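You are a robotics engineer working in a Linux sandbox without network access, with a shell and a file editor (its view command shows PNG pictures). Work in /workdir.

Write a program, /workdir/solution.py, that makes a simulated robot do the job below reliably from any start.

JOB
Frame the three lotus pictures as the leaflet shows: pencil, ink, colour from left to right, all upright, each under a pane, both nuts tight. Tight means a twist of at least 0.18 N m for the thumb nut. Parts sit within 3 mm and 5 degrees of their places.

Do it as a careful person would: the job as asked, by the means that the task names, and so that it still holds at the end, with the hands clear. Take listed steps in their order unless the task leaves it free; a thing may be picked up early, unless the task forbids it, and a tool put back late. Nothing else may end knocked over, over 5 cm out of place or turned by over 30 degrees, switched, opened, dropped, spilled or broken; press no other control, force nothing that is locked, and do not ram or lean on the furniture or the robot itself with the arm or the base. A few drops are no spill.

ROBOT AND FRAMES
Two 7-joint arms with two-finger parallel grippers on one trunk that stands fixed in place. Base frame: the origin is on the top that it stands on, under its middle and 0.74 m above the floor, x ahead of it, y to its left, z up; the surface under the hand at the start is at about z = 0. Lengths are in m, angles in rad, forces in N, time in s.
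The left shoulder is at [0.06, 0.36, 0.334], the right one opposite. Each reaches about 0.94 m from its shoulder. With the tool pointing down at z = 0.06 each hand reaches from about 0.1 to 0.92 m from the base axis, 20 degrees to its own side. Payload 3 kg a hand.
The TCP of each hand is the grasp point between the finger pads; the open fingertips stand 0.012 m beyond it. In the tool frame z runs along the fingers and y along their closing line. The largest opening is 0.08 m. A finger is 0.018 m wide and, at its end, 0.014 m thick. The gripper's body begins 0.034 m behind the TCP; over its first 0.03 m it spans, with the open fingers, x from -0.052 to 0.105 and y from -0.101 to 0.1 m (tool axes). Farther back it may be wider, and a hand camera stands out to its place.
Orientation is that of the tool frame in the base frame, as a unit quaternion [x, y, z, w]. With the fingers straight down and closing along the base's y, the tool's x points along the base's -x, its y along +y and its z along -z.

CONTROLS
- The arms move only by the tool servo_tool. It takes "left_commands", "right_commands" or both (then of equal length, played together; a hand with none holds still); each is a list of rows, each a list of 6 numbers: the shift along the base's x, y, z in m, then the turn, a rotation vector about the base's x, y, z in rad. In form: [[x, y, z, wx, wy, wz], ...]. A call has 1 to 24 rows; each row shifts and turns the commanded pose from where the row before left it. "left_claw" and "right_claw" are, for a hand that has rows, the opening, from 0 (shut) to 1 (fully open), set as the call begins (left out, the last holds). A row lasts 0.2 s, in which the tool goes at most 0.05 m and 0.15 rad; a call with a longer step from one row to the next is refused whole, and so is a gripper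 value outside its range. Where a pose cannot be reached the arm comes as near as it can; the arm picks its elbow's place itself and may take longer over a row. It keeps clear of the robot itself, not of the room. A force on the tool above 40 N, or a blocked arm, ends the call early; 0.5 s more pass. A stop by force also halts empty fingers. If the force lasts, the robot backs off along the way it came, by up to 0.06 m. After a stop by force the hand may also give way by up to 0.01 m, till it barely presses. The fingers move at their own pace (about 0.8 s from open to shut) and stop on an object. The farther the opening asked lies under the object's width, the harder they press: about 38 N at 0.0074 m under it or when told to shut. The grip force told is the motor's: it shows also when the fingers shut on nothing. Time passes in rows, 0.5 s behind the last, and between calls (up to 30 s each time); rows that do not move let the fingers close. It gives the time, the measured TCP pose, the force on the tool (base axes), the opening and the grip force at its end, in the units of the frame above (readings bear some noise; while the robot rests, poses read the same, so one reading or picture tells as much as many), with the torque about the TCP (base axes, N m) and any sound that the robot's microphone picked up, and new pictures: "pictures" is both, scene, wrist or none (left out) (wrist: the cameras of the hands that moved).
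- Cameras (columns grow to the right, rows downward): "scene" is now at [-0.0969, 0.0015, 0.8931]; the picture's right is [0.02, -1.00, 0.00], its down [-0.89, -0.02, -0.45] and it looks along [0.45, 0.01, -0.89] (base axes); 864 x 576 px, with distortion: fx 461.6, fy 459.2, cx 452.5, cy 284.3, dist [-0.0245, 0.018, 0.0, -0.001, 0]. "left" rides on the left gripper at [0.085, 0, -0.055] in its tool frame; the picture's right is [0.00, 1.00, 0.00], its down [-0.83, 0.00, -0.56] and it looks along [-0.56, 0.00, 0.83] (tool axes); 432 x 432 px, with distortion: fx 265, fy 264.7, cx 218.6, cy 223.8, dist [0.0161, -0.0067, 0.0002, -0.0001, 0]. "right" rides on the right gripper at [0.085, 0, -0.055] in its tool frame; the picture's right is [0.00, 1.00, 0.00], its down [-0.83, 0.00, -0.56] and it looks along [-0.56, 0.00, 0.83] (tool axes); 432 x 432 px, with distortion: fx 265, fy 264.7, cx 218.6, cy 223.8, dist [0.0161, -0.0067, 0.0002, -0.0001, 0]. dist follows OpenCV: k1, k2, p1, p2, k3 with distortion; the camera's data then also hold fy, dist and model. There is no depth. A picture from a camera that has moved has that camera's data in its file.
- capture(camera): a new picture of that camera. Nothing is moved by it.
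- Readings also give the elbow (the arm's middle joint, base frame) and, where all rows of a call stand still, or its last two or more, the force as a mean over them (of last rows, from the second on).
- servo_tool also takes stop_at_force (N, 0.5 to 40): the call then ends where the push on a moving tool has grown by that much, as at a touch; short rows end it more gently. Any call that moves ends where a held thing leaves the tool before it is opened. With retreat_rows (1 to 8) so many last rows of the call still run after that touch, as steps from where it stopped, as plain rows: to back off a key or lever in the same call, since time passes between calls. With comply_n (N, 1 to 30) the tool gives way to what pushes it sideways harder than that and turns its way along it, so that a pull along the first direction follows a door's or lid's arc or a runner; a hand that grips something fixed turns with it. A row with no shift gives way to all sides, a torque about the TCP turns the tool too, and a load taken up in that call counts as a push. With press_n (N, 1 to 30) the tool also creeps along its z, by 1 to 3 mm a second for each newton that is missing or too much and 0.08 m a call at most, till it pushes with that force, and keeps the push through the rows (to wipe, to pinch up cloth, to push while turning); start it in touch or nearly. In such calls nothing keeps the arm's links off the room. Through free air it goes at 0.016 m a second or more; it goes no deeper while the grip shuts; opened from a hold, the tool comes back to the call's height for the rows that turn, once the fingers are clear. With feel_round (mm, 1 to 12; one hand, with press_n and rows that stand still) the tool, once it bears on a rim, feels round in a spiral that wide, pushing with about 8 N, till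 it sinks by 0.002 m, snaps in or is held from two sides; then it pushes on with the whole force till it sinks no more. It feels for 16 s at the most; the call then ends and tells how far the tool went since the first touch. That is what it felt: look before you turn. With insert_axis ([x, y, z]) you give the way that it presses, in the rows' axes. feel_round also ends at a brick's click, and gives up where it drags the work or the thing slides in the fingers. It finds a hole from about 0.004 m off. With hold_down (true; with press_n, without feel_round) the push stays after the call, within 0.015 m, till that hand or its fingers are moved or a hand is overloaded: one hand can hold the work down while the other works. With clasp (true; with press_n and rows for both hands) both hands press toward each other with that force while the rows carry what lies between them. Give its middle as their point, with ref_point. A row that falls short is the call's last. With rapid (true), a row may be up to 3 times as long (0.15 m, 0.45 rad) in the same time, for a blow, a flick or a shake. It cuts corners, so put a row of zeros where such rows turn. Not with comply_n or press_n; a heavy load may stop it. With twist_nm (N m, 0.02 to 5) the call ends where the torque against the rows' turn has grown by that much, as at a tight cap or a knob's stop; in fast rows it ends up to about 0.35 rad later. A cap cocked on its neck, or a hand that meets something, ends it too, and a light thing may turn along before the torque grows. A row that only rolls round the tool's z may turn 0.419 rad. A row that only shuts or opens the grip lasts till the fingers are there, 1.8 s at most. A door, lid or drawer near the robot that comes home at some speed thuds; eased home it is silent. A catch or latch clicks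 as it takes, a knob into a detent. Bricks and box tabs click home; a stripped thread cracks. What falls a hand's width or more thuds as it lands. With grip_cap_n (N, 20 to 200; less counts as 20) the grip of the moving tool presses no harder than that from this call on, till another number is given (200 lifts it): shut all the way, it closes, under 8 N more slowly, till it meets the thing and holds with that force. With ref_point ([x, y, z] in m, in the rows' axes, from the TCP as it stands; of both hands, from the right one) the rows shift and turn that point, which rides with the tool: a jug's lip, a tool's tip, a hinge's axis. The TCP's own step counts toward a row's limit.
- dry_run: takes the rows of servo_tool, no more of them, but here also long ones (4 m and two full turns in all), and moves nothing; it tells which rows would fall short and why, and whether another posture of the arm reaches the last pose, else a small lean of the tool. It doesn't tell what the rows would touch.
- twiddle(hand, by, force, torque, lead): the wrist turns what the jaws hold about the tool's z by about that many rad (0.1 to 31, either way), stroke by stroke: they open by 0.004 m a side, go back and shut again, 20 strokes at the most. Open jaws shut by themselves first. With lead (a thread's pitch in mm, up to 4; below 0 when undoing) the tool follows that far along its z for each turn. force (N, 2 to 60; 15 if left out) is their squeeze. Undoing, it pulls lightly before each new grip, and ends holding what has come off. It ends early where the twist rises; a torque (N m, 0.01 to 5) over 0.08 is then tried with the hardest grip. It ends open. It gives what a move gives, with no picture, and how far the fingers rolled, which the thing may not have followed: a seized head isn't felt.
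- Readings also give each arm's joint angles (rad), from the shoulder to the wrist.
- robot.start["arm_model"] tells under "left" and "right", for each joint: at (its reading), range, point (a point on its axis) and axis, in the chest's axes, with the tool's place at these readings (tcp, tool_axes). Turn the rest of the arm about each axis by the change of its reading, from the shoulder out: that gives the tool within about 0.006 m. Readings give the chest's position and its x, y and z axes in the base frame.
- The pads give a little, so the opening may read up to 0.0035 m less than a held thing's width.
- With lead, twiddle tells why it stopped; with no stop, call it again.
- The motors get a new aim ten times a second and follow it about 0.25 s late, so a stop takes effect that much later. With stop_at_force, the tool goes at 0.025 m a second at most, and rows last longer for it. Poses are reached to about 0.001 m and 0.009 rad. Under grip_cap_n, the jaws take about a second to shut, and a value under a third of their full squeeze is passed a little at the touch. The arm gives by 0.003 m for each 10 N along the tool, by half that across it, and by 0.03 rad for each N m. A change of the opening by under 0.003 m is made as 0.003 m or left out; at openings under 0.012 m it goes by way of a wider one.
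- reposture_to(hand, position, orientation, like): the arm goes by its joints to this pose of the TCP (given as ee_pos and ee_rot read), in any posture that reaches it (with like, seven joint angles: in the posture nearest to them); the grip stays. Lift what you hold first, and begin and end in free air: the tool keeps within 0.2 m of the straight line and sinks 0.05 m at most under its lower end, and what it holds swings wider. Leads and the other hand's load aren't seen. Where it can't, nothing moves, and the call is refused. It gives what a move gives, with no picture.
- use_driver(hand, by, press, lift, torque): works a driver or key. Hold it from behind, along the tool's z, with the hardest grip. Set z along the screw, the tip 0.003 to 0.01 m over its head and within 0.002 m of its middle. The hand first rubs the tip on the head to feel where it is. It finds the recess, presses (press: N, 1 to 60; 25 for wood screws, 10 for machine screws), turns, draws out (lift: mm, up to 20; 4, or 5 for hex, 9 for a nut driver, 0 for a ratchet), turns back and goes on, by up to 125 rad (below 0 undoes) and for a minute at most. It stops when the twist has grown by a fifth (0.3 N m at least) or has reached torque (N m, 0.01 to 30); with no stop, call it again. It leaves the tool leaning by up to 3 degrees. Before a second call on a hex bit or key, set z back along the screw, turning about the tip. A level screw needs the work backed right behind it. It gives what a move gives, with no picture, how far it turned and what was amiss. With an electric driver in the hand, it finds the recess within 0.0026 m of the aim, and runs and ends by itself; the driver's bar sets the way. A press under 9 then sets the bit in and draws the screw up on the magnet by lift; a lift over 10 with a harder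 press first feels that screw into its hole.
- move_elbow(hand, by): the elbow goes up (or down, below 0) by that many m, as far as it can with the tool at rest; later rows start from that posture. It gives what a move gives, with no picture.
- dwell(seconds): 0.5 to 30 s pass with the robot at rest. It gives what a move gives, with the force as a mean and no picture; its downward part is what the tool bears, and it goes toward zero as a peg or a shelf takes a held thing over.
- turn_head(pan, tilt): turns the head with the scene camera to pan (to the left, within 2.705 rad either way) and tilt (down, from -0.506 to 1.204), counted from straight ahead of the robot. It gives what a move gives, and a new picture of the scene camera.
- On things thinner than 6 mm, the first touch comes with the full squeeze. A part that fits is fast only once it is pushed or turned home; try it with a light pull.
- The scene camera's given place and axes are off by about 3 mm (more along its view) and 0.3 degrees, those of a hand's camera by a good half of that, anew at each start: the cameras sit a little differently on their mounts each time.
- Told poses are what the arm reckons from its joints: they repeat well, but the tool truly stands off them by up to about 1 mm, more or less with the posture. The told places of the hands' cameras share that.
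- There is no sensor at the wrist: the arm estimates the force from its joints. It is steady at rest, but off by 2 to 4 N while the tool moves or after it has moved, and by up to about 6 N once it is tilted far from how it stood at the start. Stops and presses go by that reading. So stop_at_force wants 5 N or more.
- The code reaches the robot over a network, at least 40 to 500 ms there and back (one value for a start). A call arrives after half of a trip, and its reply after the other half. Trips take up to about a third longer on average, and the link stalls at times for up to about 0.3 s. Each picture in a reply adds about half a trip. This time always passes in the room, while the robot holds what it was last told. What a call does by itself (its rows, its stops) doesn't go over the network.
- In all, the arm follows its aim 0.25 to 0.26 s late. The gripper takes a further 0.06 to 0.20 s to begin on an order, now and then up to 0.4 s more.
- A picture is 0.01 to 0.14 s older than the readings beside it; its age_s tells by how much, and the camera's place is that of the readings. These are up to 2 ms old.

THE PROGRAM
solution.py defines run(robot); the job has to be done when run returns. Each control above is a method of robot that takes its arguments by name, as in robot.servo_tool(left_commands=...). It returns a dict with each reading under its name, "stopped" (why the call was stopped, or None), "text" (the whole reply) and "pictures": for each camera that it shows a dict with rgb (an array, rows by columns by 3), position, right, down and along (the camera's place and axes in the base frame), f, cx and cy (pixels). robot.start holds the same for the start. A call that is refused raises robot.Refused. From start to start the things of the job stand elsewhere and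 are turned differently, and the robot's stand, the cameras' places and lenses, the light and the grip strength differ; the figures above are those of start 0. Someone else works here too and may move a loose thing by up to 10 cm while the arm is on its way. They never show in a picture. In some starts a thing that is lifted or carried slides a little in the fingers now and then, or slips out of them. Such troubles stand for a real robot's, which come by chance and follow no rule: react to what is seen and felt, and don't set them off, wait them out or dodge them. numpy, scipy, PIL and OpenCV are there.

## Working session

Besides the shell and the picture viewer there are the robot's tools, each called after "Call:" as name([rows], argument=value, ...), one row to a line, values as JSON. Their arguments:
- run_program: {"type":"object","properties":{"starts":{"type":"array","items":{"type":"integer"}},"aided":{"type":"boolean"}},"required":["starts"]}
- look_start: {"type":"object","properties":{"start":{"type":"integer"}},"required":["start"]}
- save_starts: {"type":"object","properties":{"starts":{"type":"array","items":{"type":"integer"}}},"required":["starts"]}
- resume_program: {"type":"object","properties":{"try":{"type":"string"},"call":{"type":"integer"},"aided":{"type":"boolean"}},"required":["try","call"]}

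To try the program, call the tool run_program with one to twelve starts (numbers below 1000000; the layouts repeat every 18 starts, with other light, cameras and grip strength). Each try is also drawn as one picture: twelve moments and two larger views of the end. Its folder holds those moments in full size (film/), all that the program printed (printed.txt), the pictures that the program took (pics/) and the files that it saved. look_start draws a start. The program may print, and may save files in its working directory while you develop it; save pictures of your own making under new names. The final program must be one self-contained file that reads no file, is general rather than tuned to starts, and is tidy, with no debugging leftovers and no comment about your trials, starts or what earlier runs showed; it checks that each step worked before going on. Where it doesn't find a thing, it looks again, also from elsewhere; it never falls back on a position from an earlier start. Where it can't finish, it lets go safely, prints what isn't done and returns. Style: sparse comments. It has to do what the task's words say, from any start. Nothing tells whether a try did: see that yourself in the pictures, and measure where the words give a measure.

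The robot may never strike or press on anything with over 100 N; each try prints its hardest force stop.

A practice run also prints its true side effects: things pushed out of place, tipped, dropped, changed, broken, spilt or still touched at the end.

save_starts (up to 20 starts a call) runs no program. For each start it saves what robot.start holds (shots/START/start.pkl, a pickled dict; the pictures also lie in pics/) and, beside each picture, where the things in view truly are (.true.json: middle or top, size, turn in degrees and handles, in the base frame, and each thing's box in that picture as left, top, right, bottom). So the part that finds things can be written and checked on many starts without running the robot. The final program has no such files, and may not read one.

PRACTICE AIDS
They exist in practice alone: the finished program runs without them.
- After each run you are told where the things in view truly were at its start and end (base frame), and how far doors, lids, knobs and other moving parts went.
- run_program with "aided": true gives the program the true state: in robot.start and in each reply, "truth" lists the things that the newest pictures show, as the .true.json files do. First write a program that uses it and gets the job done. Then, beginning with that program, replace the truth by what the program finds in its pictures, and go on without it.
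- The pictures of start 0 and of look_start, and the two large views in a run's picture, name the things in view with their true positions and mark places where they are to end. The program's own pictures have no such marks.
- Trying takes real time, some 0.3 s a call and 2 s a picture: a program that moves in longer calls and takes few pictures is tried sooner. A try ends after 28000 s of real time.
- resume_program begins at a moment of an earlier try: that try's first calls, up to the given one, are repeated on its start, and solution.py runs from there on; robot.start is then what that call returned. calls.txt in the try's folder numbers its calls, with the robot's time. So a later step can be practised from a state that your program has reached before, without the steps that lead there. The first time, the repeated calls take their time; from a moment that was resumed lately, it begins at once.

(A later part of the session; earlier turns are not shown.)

```bash
cd /workdir && cat src/50_bench.py
```

```text
# ---------------------------------------------------------------- where things are

LEAST_SCORE = {"board": 0.25, "back": 0.55, "front": 0.4, "picture": 0.7, "pane": 0.6, "nut": 0.65}
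LANE = (FRONT_REST - BACK_REST) / 2  # from the back's middle to the gap between back and front
CLOSE_LOOK = 0.19
HEAD_POSES = [(0.25, 1.15), (-0.25, 1.15), (0, 0.9), (0, 1.2)]  # pan, tilt
LOOKOUTS = [(0.02, -0.3), (0.02, 0.3), (0.06, 0), (-0.14, 0), (0.02, -0.5), (0.16, -0.36), (0.16, 0.36)]


def pane_in(tint):
    """The pane-shaped patch with the most tint in a plan of millimetre cells, as (mean tint, pose)."""
    patches = []
    for degrees in np.arange(-90, 90, 1.5):
        shape = cv2.warpAffine(np.pad(np.ones((79, 55), np.float32), ((11, 11), (23, 23))),
                               cv2.getRotationMatrix2D((50, 50), degrees, 1), (101, 101))
        _, mean, _, (j, i) = cv2.minMaxLoc(cv2.filter2D(tint, -1, shape / shape.sum(), borderType=cv2.BORDER_CONSTANT))
        patches.append((mean, (i - tint.shape[0] // 2) / 1000, (j - tint.shape[1] // 2) / 1000, 0, np.radians(degrees)))
    mean, *place = max(patches)
    return mean, flat(*place)


class Bench:
    """Keeps track of the parts."""

    def __init__(self, link, arms):
        self.link, self.arms = link, arms
        self.scene_shift = np.zeros(2)
        self.board = self.back = self.front = None
        self.loose, self.mistaken, self.lookouts = [], [], []
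        self.pictures, self.panes, self.closed, self.nuts = [], [], False, []
        self.watch, self.head_poses = None, cycle(HEAD_POSES)

    @property
    def frame(self):
        return self.front if self.closed else self.back

    @property
    def frame_top(self):
        return CLOSED_TOP if self.closed else BACK.top

    @property
    def leaflet(self):
        """A wedge behind the board that takes in the standing leaflet."""
        return Part(LEAFLET, self.board.T @ pose((0.17, 0, -BOARD_TOP), (0, -1, 0)) @ flat(0.15))

    def others(self, part):
        nuts = [Part(NUT, self.front.T @ flat(0, y, NUT.thick + THREAD_LENGTH)) for y in self.nuts]
        back = Part(BACK, raised(self.front.T, -FRONT.thick)) if self.closed else self.back
        return [p for p in (self.board, self.leaflet, back, self.front, *nuts, *self.loose) if p is not part]

    def depth(self, part, points, margin):
        return np.max([other.depth(points, margin) for other in self.others(part)], 0)

    def settle(self, part):
        """Lowers the part's pose onto whatever lies under it."""
        T, points = level(part.T, 0), footprint(part.kind, -0.007) * [1, 1, 0]
        ground = self.depth(part, apply(T, points), 0.001)
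        along_x, along_y, z = linprog([0, 0, 1], -points - [0, 0, 1], -ground, bounds=(-0.5, 0.5)).x
        part.T = T @ pose((0, 0, z), (np.arctan(along_y), -np.arctan(along_x), 0)) @ flat(z=part.kind.thick)

    def field(self, kind):
        """The frame's back or front as it would lie on its own field of the board."""
        return Part(kind, level(self.board.T @ flat(BACK_REST if kind is BACK else FRONT_REST), kind.top))

    def back_astray(self):
        off = inv(self.field(BACK).T) @ self.back.T
        return not self.closed and (norm(off[:2, 3]) > 0.045 or abs(yaw_of(off)) > 0.3 or tilt_of(off) > 0.03)

    def back_covered(self):
        return len(self.panes) < len(POCKET_Y) and self.back.covers(self.front.T, 0.06)

    def arms_for(self, T):
        return sorted(self.arms, key=lambda arm: -arm.sign * (T[1, 3] - self.board.T[1, 3] + 0.05))

    def engage(self, arm):
        """Gives the board over to one arm."""
        for other in self.arms:
            if other is not arm:
                other.park()
        if not arm.calibrated:
            self.calibrate(arm)
        return arm

    def survey(self):
        """Finds the parts in a picture of the scene camera."""
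        for arm in self.arms:
            arm.park()
        view = View(self.link("capture", camera="scene")["pictures"]["scene"])
        view.T = flat(*self.scene_shift) @ view.T
        DEV.keep(view)  # DEV

        def find(kind, span=(0.22, 0.3), turn=np.pi, around=flat(0.33), clear_of=None):
            for score, T in view.search(kind, level(around, kind.top), span, turn, 4):
                DEV.log("  scene", kind.name, "%.2f (%d %d %d)" % (score, *T[:2, 3] * 1e3, np.degrees(yaw_of(T))))  # DEV
                if score > LEAST_SCORE[kind.name] and not (clear_of and clear_of.covers(T)):
                    return Part(kind, T)
            return None

        board = self.board and find(BOARD, (0.004, 0.004), 0, self.board.T) or find(BOARD, (0.12, 0.2), 0.25)
        back = None if self.closed else find(back_holding(self.pictures, self.panes))
        front = find(FRONT, clear_of=back) or find(FRONT)
        if not (board and front and (back or self.closed or self.back and self.back.covers(front.T, 0.06))):
            pan, tilt = next(self.head_poses)
            self.link("turn_head", pan=pan, tilt=tilt)
            raise Missing("the board or the frame is not in sight")
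        self.board, self.back, self.front = board, back or self.back, front
        if self.closed:
            front.T = level(front.T, self.frame_top)
        self.loose, self.lookouts = [], list(LOOKOUTS)
        for kind in (PICTURE, NUT, PANE):
            for part in self.new_parts(view, kind, self.board.T @ flat(-0.03), (0.25, 0.54), self.mistaken):
                self.loose.append(part)
        self.align_board()
        if all(arm.calibrated for arm in self.arms):
            self.look_closely(self.arms_for(self.frame.T)[0], self.frame, 0.02)

    def align_board(self):
        """The board's edges are faint, so its place is taken from the sheets on its rests while there are enough."""
        sheets = [apply(inv(self.board.T), part.T[:3, 3])[:2] for part in self.loose if part.kind.sheet]
        pairs = [(*(sheet - rest), rest[1]) for sheet in sheets for rest in SHEET_RESTS]
        alike = max(([b for b in pairs if norm(np.subtract(a, b)[:2]) < 0.015] for a in pairs), key=len, default=[])
        if len(alike) > len(SHEET_RESTS) // 2:
            dx, dy, y = np.transpose(alike)
            slope, shift = np.polyfit(y, dx, 1)
            DEV.log("  align", len(alike), "%.1f %.1f %.1f" % (shift * 1e3, dy.mean() * 1e3, -slope * 1e3))  # DEV
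            self.board.T = self.board.T @ flat(shift, dy.mean(), 0, -slope)

    def new_parts(self, view, kind, around, span, mistaken=()):
        """The parts of a kind in a view that are not yet accounted for."""
        laid = [Part(PICTURE, self.frame.T @ flat(y=POCKET_Y[name]), name) for name in self.pictures]
        for score, T in view.search(kind, level(around, kind.top), span, count=14 if kind is PANE else 6):
            if score < LEAST_SCORE[kind.name] or not view.plausible(kind, T) or self.leaflet.depth(T[None, :3, 3]) > 0:
                continue
            name, T = view.read_picture(T) if kind is PICTURE else ("", T)
            parts = [*self.others(None), *laid, *mistaken]
            known = [p.T for p in parts if (p.kind.name, p.name) == (kind.name, name)]
            known += [p.T @ flat(*SUN) for p in parts if kind is NUT and p.name == "colour"]
            *there, here, beside = view.project([K[:3, 3] for K in known + [T, T @ flat(0.015)]])
            if all(norm(pixel - here) > norm(beside - here) for pixel in there):
                DEV.log("  found", name or kind.name, "%.2f (%d %d %d)" % (score, *T[:2, 3] * 1e3, np.degrees(yaw_of(T))))  # DEV
                yield Part(kind, T, name)

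    def find(self, kind, needed, near, name=""):
        """The loose part of this kind that is nearest to a place on the frame; looks round while some are missing."""
        def known():
            return [part for part in self.loose if (part.kind.name, part.name) == (kind.name, name)]

        if kind is PANE and len(known()) < needed and not any(self.back.covers(p.T, 0.05) for p in known()):
            pane = Part(PANE, self.back.T)
            self.loose += [pane] * self.spot_pane(pane)
        while len(known()) < needed and self.lookouts:
            T = self.board.T @ flat(*self.lookouts.pop(0))
            arm = self.engage(self.arms_for(T)[0])
            T[1, 3] = min(T[1, 3], self.arms[0].shoulder[1])
            arm.travel(arm.eye_on(T, 0.3))
            view = arm.look()
            for part in self.new_parts(view, kind, T, (0.2, 0.22)):
                if view.locate(part, self.board) or self.board.covers(part.T) and self.look_closely(arm, part, 0.02):
                    self.loose.append(part)
        if not known():
            raise Missing(f"no {name or 'loose'} {kind.name} is in sight")
        return min(known(), key=lambda part: apart(part.T, self.frame.T @ near))

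    def sight(self, arm, part, eye, span=0.02):
        """Updates the part's pose from a picture that the hand takes at eye."""
        arm.travel(eye)
        view = arm.look()
        fit = view.locate(part, self.board, span, surely_there=part.kind is PANE)
        if not fit:
            raise Missing(f"the {part.kind.name} is not where it was")
        DEV.log("  sight", arm.side, part.kind.name, six(fit.T) * 1e3, "moved", between(part.T, fit.T) * 1e3, "%.2f" % fit.support)  # DEV
        part.T = fit.T
        return view, fit

    def look_closely(self, arm, part, span, surely_there=False):
        """Updates the part's pose, from other sides if in doubt. Returns the view that shows it best, if any."""
        best_view, best_support = None, 0
        eyes = [arm.eye_on(flat(*part.T[:3, 3], yaw * arm.sign), CLOSE_LOOK) for yaw in (0, -0.6, 0.6)]
        for eye in eyes if part.kind is PANE and arm.reaches(eyes[2]) else eyes[:2]:
            arm.travel(eye)
            view = arm.look()
            if part.kind.nut:
                fit = view.locate_nut(part.T, self.board, span)
            else:
                fit = view.locate(part, self.board, span, surely_there)
            if fit and fit.support > best_support:
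                DEV.log("  sight", arm.side, part.kind.name, six(fit.T) * 1e3, "moved", between(part.T, fit.T) * 1e3, "%.2f" % fit.support)  # DEV
                best_view, best_support, part.kind, part.T = view, fit.support, fit.kind, fit.T
            if best_support > SURE_SUPPORT:
                break
        return best_view

    def plan_of_back(self, arm, y):
        view, _ = self.sight(arm, self.back, arm.eye_on(self.back.T @ flat(0.05, y), 0.26))
        colours, seen = view.plan(raised(self.back.T, -PANE.thick), 0.15, 0.22, 0.001)
        return np.where(seen[..., None], colours, np.nan), view.T[:3, 3]

    def watch_back(self, arm, pane):
        """Notes how the back looks before a pane comes near it."""
        y = 0.06 * np.sign(pane.T[1, 3] - self.back.T[1, 3])
        self.watch = arm, y, self.plan_of_back(arm, y)[0], self.back.T

    def spot_pane(self, pane):
        """Finds a pane on the back by the tint that it has added there."""
        if not self.watch:
            return False
        arm, y, before, back_then = self.watch
        now, eye = self.plan_of_back(self.engage(arm), y)
        change = now - before
        if abs(apply(self.back.T, footprint(BACK)) - apply(back_then, footprint(BACK))).max() > 0.004:
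            change[:88] = change[-88:] = change[:, :70] = change[:, -70:] = np.nan  # what lies round it has shifted
        change -= np.nanmedian(change, (0, 1))
        paper = np.nanmedian(before[130:170, 200:240], (0, 1))
        expected = np.log1p(PANE_OPACITY * (np.exp(paper - before) * PANE_COLOUR - 1))
        change, expected = (c - 0.8 * c.mean(2, keepdims=True) for c in (change, expected))  # shadows count less
        share = np.nan_to_num((change * expected).sum(2) / (expected * expected + 3e-5).sum(2))
        tint, place = pane_in(np.clip(1.2 * cv2.medianBlur(np.float32(share), 5), -1, 1))
        DEV.log("  tint %.3f" % tint, six(place) * 1e3)  # DEV
        DEV.picture(share * 100 + 80)  # DEV
        if tint < 0.28:
            return False
        seen, options = self.back.T @ place, []
        sight = seen[:3, 3] - eye
        for dz in np.arange(-0.016, 0.007, 0.002):
            pane.T = flat(*(sight * dz / sight[2])) @ seen
            self.settle(pane)
            options.append((abs(pane.T[2, 3] - seen[2, 3] - dz), dz, pane.T))
        pane.T = min(options)[2]
        DEV.log("  spotted", six(inv(self.back.T) @ pane.T) * 1e3)  # DEV
        if not self.back.covers(pane.T):
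            if any(part.kind is PANE and apart(part.T, pane.T) < 0.015 for part in self.mistaken):
                return False
            self.look_closely(arm, pane, 0.014, surely_there=True)
            DEV.log("  refined", six(inv(self.back.T) @ pane.T) * 1e3)  # DEV
        return True

    def inspect(self, arm, part):
        """Takes a close look at a part and at its neighbours."""
        if part.kind is PANE and self.back.covers(part.T, 0.05) and self.spot_pane(part):
            return
        self.engage(arm)
        view = self.look_closely(arm, part, 0.045)
        if not view:
            self.mistaken.append(part)
            raise Missing(f"the {part.kind.name} is not where it was")
        if part.kind is PICTURE:
            part.T = view.read_picture(part.T)[1]
        if part.kind.sheet:
            view.hide(apply(part.T, footprint(part.kind, 0.001)))
        for other in {*self.loose, self.frame, self.front}:
            if other is not part and part.kind is not FRONT and other.covers(part.T, 0.06):
                fit = view.locate(other, self.board, 0.01)
                if fit and (fit.support > SURE_SUPPORT or norm(between(other.T, fit.T)[:3]) < 0.012):
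                    other.T = fit.T

    def calibrate(self, arm):
        """Finds how the hand's camera sits on its mount, from several views of the frame."""
        frame = self.frame
        surveyed, (x, y, z) = frame.T, frame.T[:3, 3]
        shots = [self.sight(arm, frame, arm.eye_on(flat(max(x, 0.24), y, z, arm.sign * yaw), distance, lean))
                 for distance, yaw, lean in ((0.22, 0, LEAN), (0.19, -1.2, LEAN), (0.17, -2.1, 0),
                                             (0.17, -0.8, 0), (0.17, 0.4, 0), (0.16, 0, LEAN))]
        height_spread = 0.0001 if tilt_of(frame.T) < 0.02 else 0.01

        def misfit(x):
            errors = [x[:3] / 0.003, x[3:6] / 0.005, [(x[8] - z) / height_spread]]
            for view, fit in shots:
                view.T = view.told @ from_six(x[:6])
                errors.append(view.misfit(from_six(x[6:]), fit.marks) * 0.3)
            return np.concatenate(errors)

        best = least_squares(misfit, np.r_[np.zeros(6), six(frame.T)], x_scale=0.001)
        DEV.log("calibrate", arm.side, best.x * 1e3, "res %.2f" % (best.fun.std() / 0.3))  # DEV
        if best.fun.std() > 0.3:
            raise Missing("the frame moved while it was looked at")
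        arm.mount_error, arm.calibrated, frame.T = from_six(best.x[:6]), True, from_six(best.x[6:])
        if not self.scene_shift.any():
            self.scene_shift = np.clip(between(surveyed, frame.T)[:2], -0.012, 0.012)
            for part in (self.board, self.front, *self.loose):
                part.T = flat(*self.scene_shift) @ part.T

    def rests_for(self, part, away_from=None):
        """Free places on the board to set a part down, the best first."""
        kind = part.kind
        if kind.sheet:
            spots = sorted((self.board.T @ flat(*rest) for rest in SHEET_RESTS), key=partial(apart, part.T))
            spots += [self.board.T @ flat(x, y) for x in (0.03, 0.09) for y in (0.32, -0.32)]
        else:
            field, wide = self.field(BACK if part is self.back else FRONT), 30 if kind.nut else 10
            shifts = 0.01 * grid(range(-10, 11), range(-wide, wide + 1), [0])
            spots = [field.T @ pose(shift) for shift in sorted(shifts, key=norm)]
        for margin, spot in product((0.025, 0.006) if kind.sheet else (0.006,), spots):
            spot = level(spot, kind.top)
            points = apply(spot, footprint(kind))
            too_near = away_from and away_from.depth(points, 0.035).max() > -1
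            if not too_near and self.board.covers(spot, -0.06) and self.depth(part, points, margin).max() < 0.001:
                yield spot
```

```bash
cd /workdir && cat src/10_head.py src/20_parts.py src/40_arm.py; cat dev/x_cover.py dev/x_quiet.py
```

```text
"""Frames three lotus pictures: pictures, panes, frame front, two thumb nuts."""
from collections import Counter
from contextlib import suppress
from dataclasses import dataclass, replace
from functools import cache, cached_property, partial
from itertools import cycle, islice, product

import cv2
import numpy as np
from scipy.ndimage import gaussian_filter1d, maximum_filter1d
from scipy.optimize import least_squares, linprog
from scipy.spatial.transform import Rotation

inv, norm = np.linalg.inv, np.linalg.norm


# ---------------------------------------------------------------- poses

def pose(p=(0, 0, 0), w=(0, 0, 0)):
    T = np.eye(4)
    T[:3, :3] = cv2.Rodrigues(np.array(w, float))[0]
    T[:3, 3] = p
    return T


def flat(x=0.0, y=0.0, z=0.0, yaw=0.0):
    return pose((x, y, z), (0, 0, yaw))


def from_six(v):
    return pose(v[:3], v[3:6])


def rotvec(T):
    return Rotation.from_matrix(T[:3, :3]).as_rotvec()


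def six(T):
    return np.r_[T[:3, 3], rotvec(T)]


def between(A, B):
    """Shift and turn, in base axes, that lead from pose A to pose B."""
    return np.r_[B[:3, 3] - A[:3, 3], rotvec(B @ inv(A))]


def moved(T, step):
    out = pose(w=step[3:]) @ T
    out[:3, 3] = T[:3, 3] + step[:3]
    return out


def apply(T, points):
    return np.asarray(points, float) @ T[:3, :3].T + T[:3, 3]


def raised(T, dz):
    return flat(z=dz) @ T


def at_least(T, height):
    return raised(T, max(0, height - T[2, 3]))


def yaw_of(T):
    return float(np.arctan2(-T[0, 1], T[1, 1]))


def tilt_of(T):
    return float(np.arccos(np.clip(T[2, 2], -1, 1)))


def level(T, z=None):
    return flat(T[0, 3], T[1, 3], T[2, 3] if z is None else z, yaw_of(T))


def apart(A, B):
    return float(norm(A[:2, 3] - B[:2, 3]))


def grid(xs, ys, zs):
    return np.stack(np.meshgrid(xs, ys, zs), -1).reshape(-1, 3)


def wrap(angle, period=2 * np.pi):
    return (angle + period / 2) % period - period / 2
# ---------------------------------------------------------------- the kit
# A part's frame sits in the middle of its top face: x up the picture, y to its left.

BOARD_TOP, RIB_TOP = 0.008, 0.015
BACK_REST, FRONT_REST = -0.085, 0.08  # along the board's x: its bare field and its long ribs
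SHEET_RESTS = [(x, s * y) for x, y in ((0.045, 0.215), (-0.085, 0.215), (-0.085, 0.32)) for s in (1, -1)]
POCKET_Y = {"pencil": 0.08, "ink": 0.0, "colour": -0.08}
POCKET_HALF, POCKET_DEPTH, WALL, FINGER_GAP = (0.0408, 0.0283), 0.007, 0.003, 0.016
FRAME_HALF, WINDOW_HALF, SHEET_HALF = (0.0625, 0.15), (0.036, 0.0235), (0.04, 0.0275)
SUN = (0.022, -0.011)
STUD_Y, STUD_RADIUS, STUD_LENGTH = 0.132, 0.003, 0.022
THREAD_LENGTH, THREAD_PITCH_MM = 0.006, 1.0

# Weights on the logarithms of red, green and blue.
LIGHT, RED, GREEN, BLUE, YELLOW = (0, 1, 0), (1, -1, 0), (-1, 1, 0), (-1, 0, 1), (0, 1, -1)
PAPER, BRASS, GILT = (-0.4, 0, 1), (0.3, 0.7, -1), (-0.3, 1, -0.4)


def outline(corners, sign=1, depth=0.0, z=0.0, step=0.006, trim=0.001):
    """Edge pieces round an anticlockwise polygon.

    A row holds middle (3), half length (3), outward normal (3), the sign of
    inside minus outside, and the depth of the side face below.
    """
    rows = []
    for a, b in zip(corners, corners[1:] + corners[:1]):
        a, b = np.array([*a, z]), np.array([*b, z])
        along, length = (b - a) / norm(b - a), norm(b - a) - 2 * trim
        n = max(1, round(length / step))
        for i in range(n):
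            middle = a + along * (trim + length * (i + 0.5) / n)
            rows.append([*middle, *(along * length / n / 2), along[1], -along[0], 0, sign, depth])
    return np.array(rows)


def oblong(hx, hy, y=0.0, **style):
    return outline([(hx, y - hy), (hx, y + hy), (-hx, y + hy), (-hx, y - hy)], **style)


def circle(radius, n, x=0.0, y=0.0, sign=1, depth=0.0, z=0.0):
    angles = np.arange(n) * 2 * np.pi / n
    half = radius * 1.2 / n
    return np.array([[x + radius * c, y + radius * s, z, -s * half, c * half, 0, c, s, 0, sign, depth]
                     for c, s in zip(np.cos(angles), np.sin(angles))])


def pocket_walls(filled=(), grow=0.0, **style):
    """Edges of the pockets' walls, without the inner ones of the pockets named."""
    ix, iy = np.array(POCKET_HALF) - grow
    ox, oy = np.array(POCKET_HALF) + WALL + grow
    g = FINGER_GAP
    bracket = [(g, -oy), (ox, -oy), (ox, oy), (g, oy), (g, iy), (ix, iy), (ix, -iy), (g, -iy)]
    edges = np.vstack([outline([(s * a, y + s * b) for a, b in bracket], **style)
                       for y in POCKET_Y.values() for s in (1, -1)])
    for name in filled:
        edges = edges[(abs(edges[:, :2] - [0, POCKET_Y[name]]) > [ix + 1e-4, iy + 1e-4]).any(1)]
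    return edges


def mirrored(*blocks):
    return [(a, b, *rest) for x, y, *rest in blocks for a in {x, -x} for b in {y, -y}]


@dataclass(eq=False)
class Kind:
    name: str
    half: tuple
    thick: float
    top: float           # height of the top face where the part is laid out
    blocks: list         # its shape: (x, y, half x, half y, top)
    rough: list          # (colour weights, least contrast, edges) for the search
    colour: tuple = None  # colour weights and edges for the fit
    edges: np.ndarray = None
    solid: bool = False  # side faces look like the top, so the silhouette counts

    @property
    def sheet(self):
        return self.half == SHEET_HALF

    @property
    def nut(self):
        return self.name == "nut"

    @property
    def round(self):
        return self.half[0] == self.half[1]


@dataclass(eq=False)
class Part:
    kind: Kind
    T: np.ndarray
    name: str = ""

    def depth(self, points, margin=0.0):
        """How far each point lies under the top of whatever of the part is within margin of it."""
        local, blocks = apply(inv(self.T), points)[:, None], np.array(self.kind.blocks)
        beside = abs(local[..., :2] - blocks[:, :2])
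        beside = norm(beside, axis=2) - blocks[:, 2] if self.kind.round else (beside - blocks[:, 2:4]).max(2)
        return np.where(beside < margin, blocks[:, 4] - local[..., 2], -1).max(1)

    def covers(self, T, margin=0.0):
        return bool((abs(apply(inv(self.T), T[:3, 3])[:2]) < np.array(self.kind.half) + margin).all())


def footprint(kind, margin=0.0):
    """Points all over a part's underside."""
    hx, hy = np.array(kind.half) + margin
    return grid(np.linspace(-hx, hx, int(hx / 0.0025) + 2), np.linspace(-hy, hy, int(hy / 0.0025) + 2), [-kind.thick])


def back_holding(pictures, panes):
    """The frame back with pictures and panes in these pockets."""
    rough = [(LIGHT, 0.15, pocket_walls(pictures, 0.0012, step=0.02)), (RED, 0.1, oblong(*FRAME_HALF, step=0.02))]
    blocks = mirrored((0, 0, *FRAME_HALF, -POCKET_DEPTH), (0.0517, 0, 0.0108, 0.15, 0), (0, 0.137, 0.0625, 0.013, 0),
                      (0, STUD_Y, STUD_RADIUS, STUD_RADIUS, STUD_LENGTH),
                      *[(0.03, y, 0.014, WALL / 2, 0) for y in (0.0298, 0.0502, 0.1098)])
    blocks += [(0, POCKET_Y[name], *SHEET_HALF, 0 if name in panes else -0.003) for name in pictures]
    colour, outer_only = (YELLOW, ()) if len(panes) == len(POCKET_Y) else (LIGHT, POCKET_Y)
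    return Kind("back", FRAME_HALF, 0.019, BOARD_TOP + 0.019, blocks, rough,
                colour, pocket_walls(outer_only, depth=POCKET_DEPTH))


BOARD = Kind("board", (0.16, 0.4), BOARD_TOP, BOARD_TOP,
             [(0, 0, 0.16, 0.4, 0), (0, 0, 2, 2, -BOARD_TOP)]
             + [(FRONT_REST, y, 0.056, 0.005, RIB_TOP - BOARD_TOP) for y in (-0.116, -0.04, 0.04, 0.116)]
             + [(x + dx, y, 0.003, 0.017, RIB_TOP - BOARD_TOP) for x, y in SHEET_RESTS for dx in (0.025, -0.025)],
             [(BLUE, 0.06, oblong(0.16, 0.4, step=0.02))])
LEAFLET = Kind("leaflet", (0.2, 0.3), 0, 0, [(0, 0, 0.2, 0.3, 0)], [])
BACK = back_holding((), ())
FRONT = Kind("front", FRAME_HALF, 0.010, RIB_TOP + 0.010,
             mirrored((0.0492, 0, 0.0133, 0.15, 0), (0, 0.04, 0.04, 0.0165, 0), (0, 0.1267, 0.04, 0.0233, 0)),
             [(RED, 0.1, np.vstack([oblong(*FRAME_HALF, step=0.02)]
                                   + [oblong(*WINDOW_HALF, y, sign=-1, step=0.012) for y in POCKET_Y.values()]))],
             GILT, np.vstack([circle(0.0022, 8, s * 0.047, i * 0.015) for s in (1, -1) for i in range(-9, 10)]))
CLOSED_TOP = BACK.top + FRONT.thick
PICTURE = Kind("picture", SHEET_HALF, 0.004, RIB_TOP + 0.004, [(0, 0, *SHEET_HALF, 0)],
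               [(PAPER, 0.15, oblong(*SHEET_HALF, step=0.008))], PAPER, oblong(*SHEET_HALF, depth=0.004))
PANE = Kind("pane", SHEET_HALF, 0.003, RIB_TOP + 0.003, [(0, 0, *SHEET_HALF, 0)],
            [(GREEN, 0.04, oblong(*SHEET_HALF, step=0.005))], GREEN, oblong(*SHEET_HALF, depth=0.003), True)
NUT_HOLE = circle(STUD_RADIUS, 16, sign=-1)
NUT_PROFILE = [(-0.0045, -0.012), (0.0045, -0.012), (0.0045, -0.0075), (0.0085, -0.0075),
               (0.0085, 0.0075), (0.0045, 0.0075), (0.0045, 0.012), (-0.0045, 0.012)]
NUT = Kind("nut", (0.013, 0.013), 0.013, BOARD_TOP + 0.013, [(0, 0, 0.013, 0.013, 0)],
           [(BRASS, 0.25, circle(0.013, 24, z=-0.0045))],
           BRASS, np.vstack([circle(0.0127, 36, depth=0.009), NUT_HOLE]), True)
NUT_ON_HEAD = replace(NUT, edges=np.vstack([circle(0.0127, 36, depth=0.009, z=-0.004), NUT_HOLE]))
NUT_ON_RIM = Kind("nut", (0.0085, 0.0125), 0.025, BOARD_TOP + 0.025, [(0, 0, 0.0085, 0.0125, 0)],
                  [(BRASS, 0.2, outline(NUT_PROFILE, z=-0.0125, step=0.003))])
# ---------------------------------------------------------------- arms

DOWN = pose(w=(0, np.pi, 0))
TIP = np.array([-0.0088, 0, 0.0124])  # the fingertips' lowest edge when the tool leans
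FINGER = np.array([(0, 0.0124), (0.0138, 0.0124), (0.015, -0.007), (0.028, -0.034)])  # outward, along the tool
WIDEST, LEAN, WRIST = 0.08, 0.5, 0.21
TRAVEL_HEIGHT, SWING_HEIGHT = 0.095, 0.115
PARK = np.array([0.42, 0.38, 0.36])


class Setback(Exception):
    """A step did not work out and has to be tried again."""


class Missing(Setback):
    """A part is not where it was thought to be."""


def hand_at(x=0.0, y=0.0, z=0.0, yaw=0.0, lean=LEAN):
    """Tool pose that puts the fingertips' lowest edge at x, y, z of the turned frame."""
    return flat(yaw=yaw) @ pose((x, y, z), (0, lean, 0)) @ DOWN @ pose(-TIP)


@cache
def hand_points(opening):
    profile = np.vstack([np.linspace(a, b, int(norm(b - a) / 0.003) + 2) for a, b in zip(FINGER, FINGER[1:])])
    across = np.linspace(-1, 1, 5) * TIP[0]
    fingers = [(x, s * (opening / 2 + y), z) for y, z in profile for s in (1, -1) for x in across]
    body = grid(np.linspace(-0.04, 0.04, 15), np.linspace(-0.102, 0.102, 36), [-0.034])
    wrist = grid([-0.052], [-0.05, 0, 0.05], [-0.04, -0.1, -0.2, -0.3])
    camera = grid([0.105], [-0.025, 0, 0.025], [-0.04])
    return np.vstack([fingers, body, wrist, camera])


class Link:
    """The robot and its latest readings."""

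    def __init__(self, robot):
        self.robot, self.readings = robot, dict(robot.start)

    def __call__(self, control, **arguments):
        try:
            reply = getattr(self.robot, control)(**arguments)
        except self.robot.Refused as refusal:
            raise Setback(f"{control} was refused: {refusal}") from None
        self.readings.update(reply)
        DEV.note(control, arguments, reply)  # DEV
        return reply


class Arm:
    def __init__(self, link, side):
        self.link, self.side, self.sign = link, side, 1 if side == "left" else -1
        self.shoulder = np.array([0.06, 0.36 * self.sign, 0.334])
        self.aim = self.tool
        self.mount = inv(self.tool) @ View(link.readings["pictures"][side]).told
        self.mount_error = np.eye(4)
        self.calibrated = False
        self.load = self.grip = self.hold = None
        self.overrun = np.zeros(3)

    def read(self, name):
        return self.link.readings[f"{self.side}_{name}"]

    @property
    def tool(self):
        return pose(self.read("ee_pos"), Rotation.from_quat(self.read("ee_rot")).as_rotvec())

    def posture(self, T):
        """Rough joint angles for a tool pose, with the elbow on top."""
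        out = apply(T, (0, 0, -WRIST)) - self.shoulder
        inward = -self.sign * float(np.arctan2(out[1], out[0]))
        return [inward, 0.3, 0.0, 2.5, 0.0, 0.8, inward + self.sign * self.heading(T)]

    def slack(self, T):
        """Room left, in m, before the arm is folded, stretched or wound up too far at this tool pose."""
        shoulder, wound = apply(inv(T), self.shoulder), self.posture(T)[6]
        stretch = np.hypot(norm(shoulder[:2]) - 0.088, shoulder[2] + WRIST)
        inward_limit = 3.4 if tilt_of(T @ DOWN) < 0.2 else 2.5
        return min(stretch - 0.232, 0.69 - stretch, 0.1 * (1.9 - wound), 0.1 * (inward_limit + wound))

    def reaches(self, *poses):
        """Whether the arm can work at these poses while the other one is parked."""
        other_hand, other_shoulder = pose(PARK * [1, -self.sign, 1]), pose(self.shoulder * [1, -1, 1])
        return all(min(self.slack(T), self.slack(raised(T, 0.04)) + 0.008) >= 0 and self.sign * T[1, 3] > -0.3
                   and apart(T, other_hand) > 0.17 and apart(T @ flat(z=-WRIST), other_shoulder) > 0.22
                   for T in poses)

    def heading(self, T):
        return wrap(yaw_of(T) + self.sign * 1.2) - self.sign * 1.2

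    def unfolded(self, T):
        """T, pushed away from the shoulder as far as the arm needs."""
        for push in np.arange(0, 0.15, 0.005):
            out = T[:2, 3] - self.shoulder[:2]
            pushed = flat(*(push * out / norm(out))) @ T
            if self.slack(pushed) >= 0:
                return pushed
        return T

    def eye_on(self, T, distance, lean=LEAN):
        """Tool pose from which the hand's camera looks at T."""
        camera = level(T) @ pose(w=(0, lean, 0)) @ DOWN @ self.mount
        camera[:3, 3] = T[:3, 3] - distance * camera[:3, 2]
        return self.unfolded(camera @ inv(self.mount))

    def move(self, *goals, step=0.04, opening=None, rest=0, **options):
        """Goes straight from pose to pose; tells why it was stopped, if it was."""
        rows, at = [], self.aim
        for goal in goals:
            way = between(at, goal)
            n = int(max(norm(way[:3]) / step, norm(way[3:]) / min(0.14, 10 * step))) + 1
            rows, at = rows + [(way / n).tolist()] * n, goal
        rows += [[0.0] * 6] * rest
        if opening is not None:
            options[f"{self.side}_claw"] = min(opening / WIDEST, 1)
        for i in range(0, len(rows), 24):
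            stopped = self.link("servo_tool", **{f"{self.side}_commands": rows[i:i + 24]}, **options)["stopped"]
            if stopped:
                trail = np.cumsum([[0] * 6] + rows, 0)[:, :3]
                last = norm(trail - between(self.aim, self.tool)[:3], axis=1).argmin()
                self.aim, self.overrun = self.tool, trail[last] - trail[max(last - 2, 0)]
                return stopped
        self.aim = at if norm(between(at, self.tool)[:3]) < 0.003 else self.tool
        return None

    def go(self, *goals, **options):
        stopped = self.move(*goals, **options)
        if self.load and not self.holds():
            raise Setback(f"the {self.load.kind.name} slipped out of the fingers")
        if stopped or norm(between(goals[-1], self.tool)[:3]) > 0.006:
            raise Missing(f"the {self.side} hand did not arrive ({stopped or 'out of reach'})")

    def way(self, start, goal, step):
        """Poses from start to goal, turning the way round that the wrist allows."""
        turn = self.heading(goal) - self.heading(start)
        shift, tilt = between(start, goal)[:3], rotvec(flat(yaw=-turn) @ goal @ inv(start))
        n = int(max(norm(shift) / step, np.hypot(turn, norm(tilt)) / 0.13)) + 1
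        return [self.unfolded(moved(moved(start, np.r_[shift, tilt] * t), np.r_[np.zeros(5), turn * t]))
                for t in np.linspace(0, 1, n + 1)]

    def travel(self, goal, opening=WIDEST):
        """Takes the empty hand up, across and down. High goals are reached by the joints, so that the elbow
        does not wander outward."""
        swing = goal[2, 3] > SWING_HEIGHT
        if swing or self.aim[2, 3] < TRAVEL_HEIGHT - 0.02:
            self.move(self.unfolded(at_least(self.aim, SWING_HEIGHT if swing else TRAVEL_HEIGHT)))
        if swing:
            with suppress(Setback):
                self.link("reposture_to", hand=self.side, position=goal[:3, 3].tolist(), like=self.posture(goal),
                          orientation=Rotation.from_matrix(goal[:3, :3]).as_quat().tolist())
            self.aim = self.tool
        across = self.way(at_least(self.aim, TRAVEL_HEIGHT), at_least(goal, TRAVEL_HEIGHT), 0.04)
        self.go(*across, goal, opening=opening, rest=1)
        self.aim = moved(self.aim, 0.5 * between(self.aim, self.tool))

    def touch(self, goal):
        """Creeps toward the goal; tells whether something was met."""
        return self.move(goal, step=0.001, stop_at_force=6.5) is not None

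    def bear_down(self, goal):
        """Creeps down toward the goal, and leans lightly on what it meets before it is there."""
        met = self.touch(goal)
        for push in (0.0018, 0.001, 0.001, 0.001):
            if met and goal[2, 3] + 0.001 < self.tool[2, 3] < self.aim[2, 3] + 0.0016:
                self.go(raised(self.aim, -push), step=0.0005)
        return met

    def line_up(self, goal, points, tolerance):
        """Hops onto the goal until the points, given in the tool's frame, are within tolerance sideways."""
        aim = goal
        for attempt in range(8):
            self.go(raised(aim, 0.006))
            self.go(aim, step=0.0013)
            miss = abs(apply(self.tool, points) - apply(goal, points))[:, :2].max()
            DEV.log("   hop", between(self.tool, goal) * 1e3, "%.2f" % (miss * 1e3))  # DEV
            if miss < tolerance * (1 + attempt / 8):
                return
            aim = moved(aim, 0.7 * between(self.tool, goal))

    def holds(self):
        return bool(self.load) and self.read("grip_force") > 4

    def set_opening(self, opening, force=20):
        self.move(opening=opening, rest=1, grip_cap_n=force)
        return self.read("width")

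    def look(self):
        view = View(self.link("capture", camera=self.side)["pictures"][self.side], self.mount_error)
        view.tool, half = view.told @ inv(self.mount), self.read("width") / 2
        for s in (1, -1):
            for piece in (((-0.002, 0.014), (0.011, 0.014), (-0.002, -0.009), (0.018, -0.009)),
                          ((0.002, -0.009), (0.018, -0.006), (0.011, -0.036), (0.06, -0.036))):
                view.hide(apply(view.tool, [(x, s * (half + y), z) for y, z in piece for x in (-0.012, 0.012)]))
        DEV.keep(view)  # DEV
        return view

    def park(self):
        rest = pose(PARK * [1, self.sign, 1]) @ DOWN
        if norm(between(self.aim, rest)) > 0.01:
            self.travel(rest)
def run(robot):
    DEV.robot(robot)
    robot.start['pictures'] = {c: robot.capture(camera=c)['pictures'][c] for c in ('left', 'right')}
    job = Job(robot); job.bench.pictures = list(POCKET_Y); job.room_made = True
    for arm in job.arms: arm.mount_error, arm.calibrated = from_six({'right': [-0.00078, -7.000000000000001e-05, 0.00045, -0.00111, -0.00023999999999999998, -0.0003], 'left': [-0.00125, -0.0009699999999999999, -0.00058, -0.0028, 0.00117, -0.00093]}[arm.side]), True
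    job.run()
def run(robot):
    import contextlib, io, traceback
    DEV.robot(robot); out = io.StringIO()
    try:
        with contextlib.redirect_stdout(out): Job(robot).run()
    except Exception: print(traceback.format_exc()[-500:])
    print(out.getvalue().splitlines()[-1:])
```

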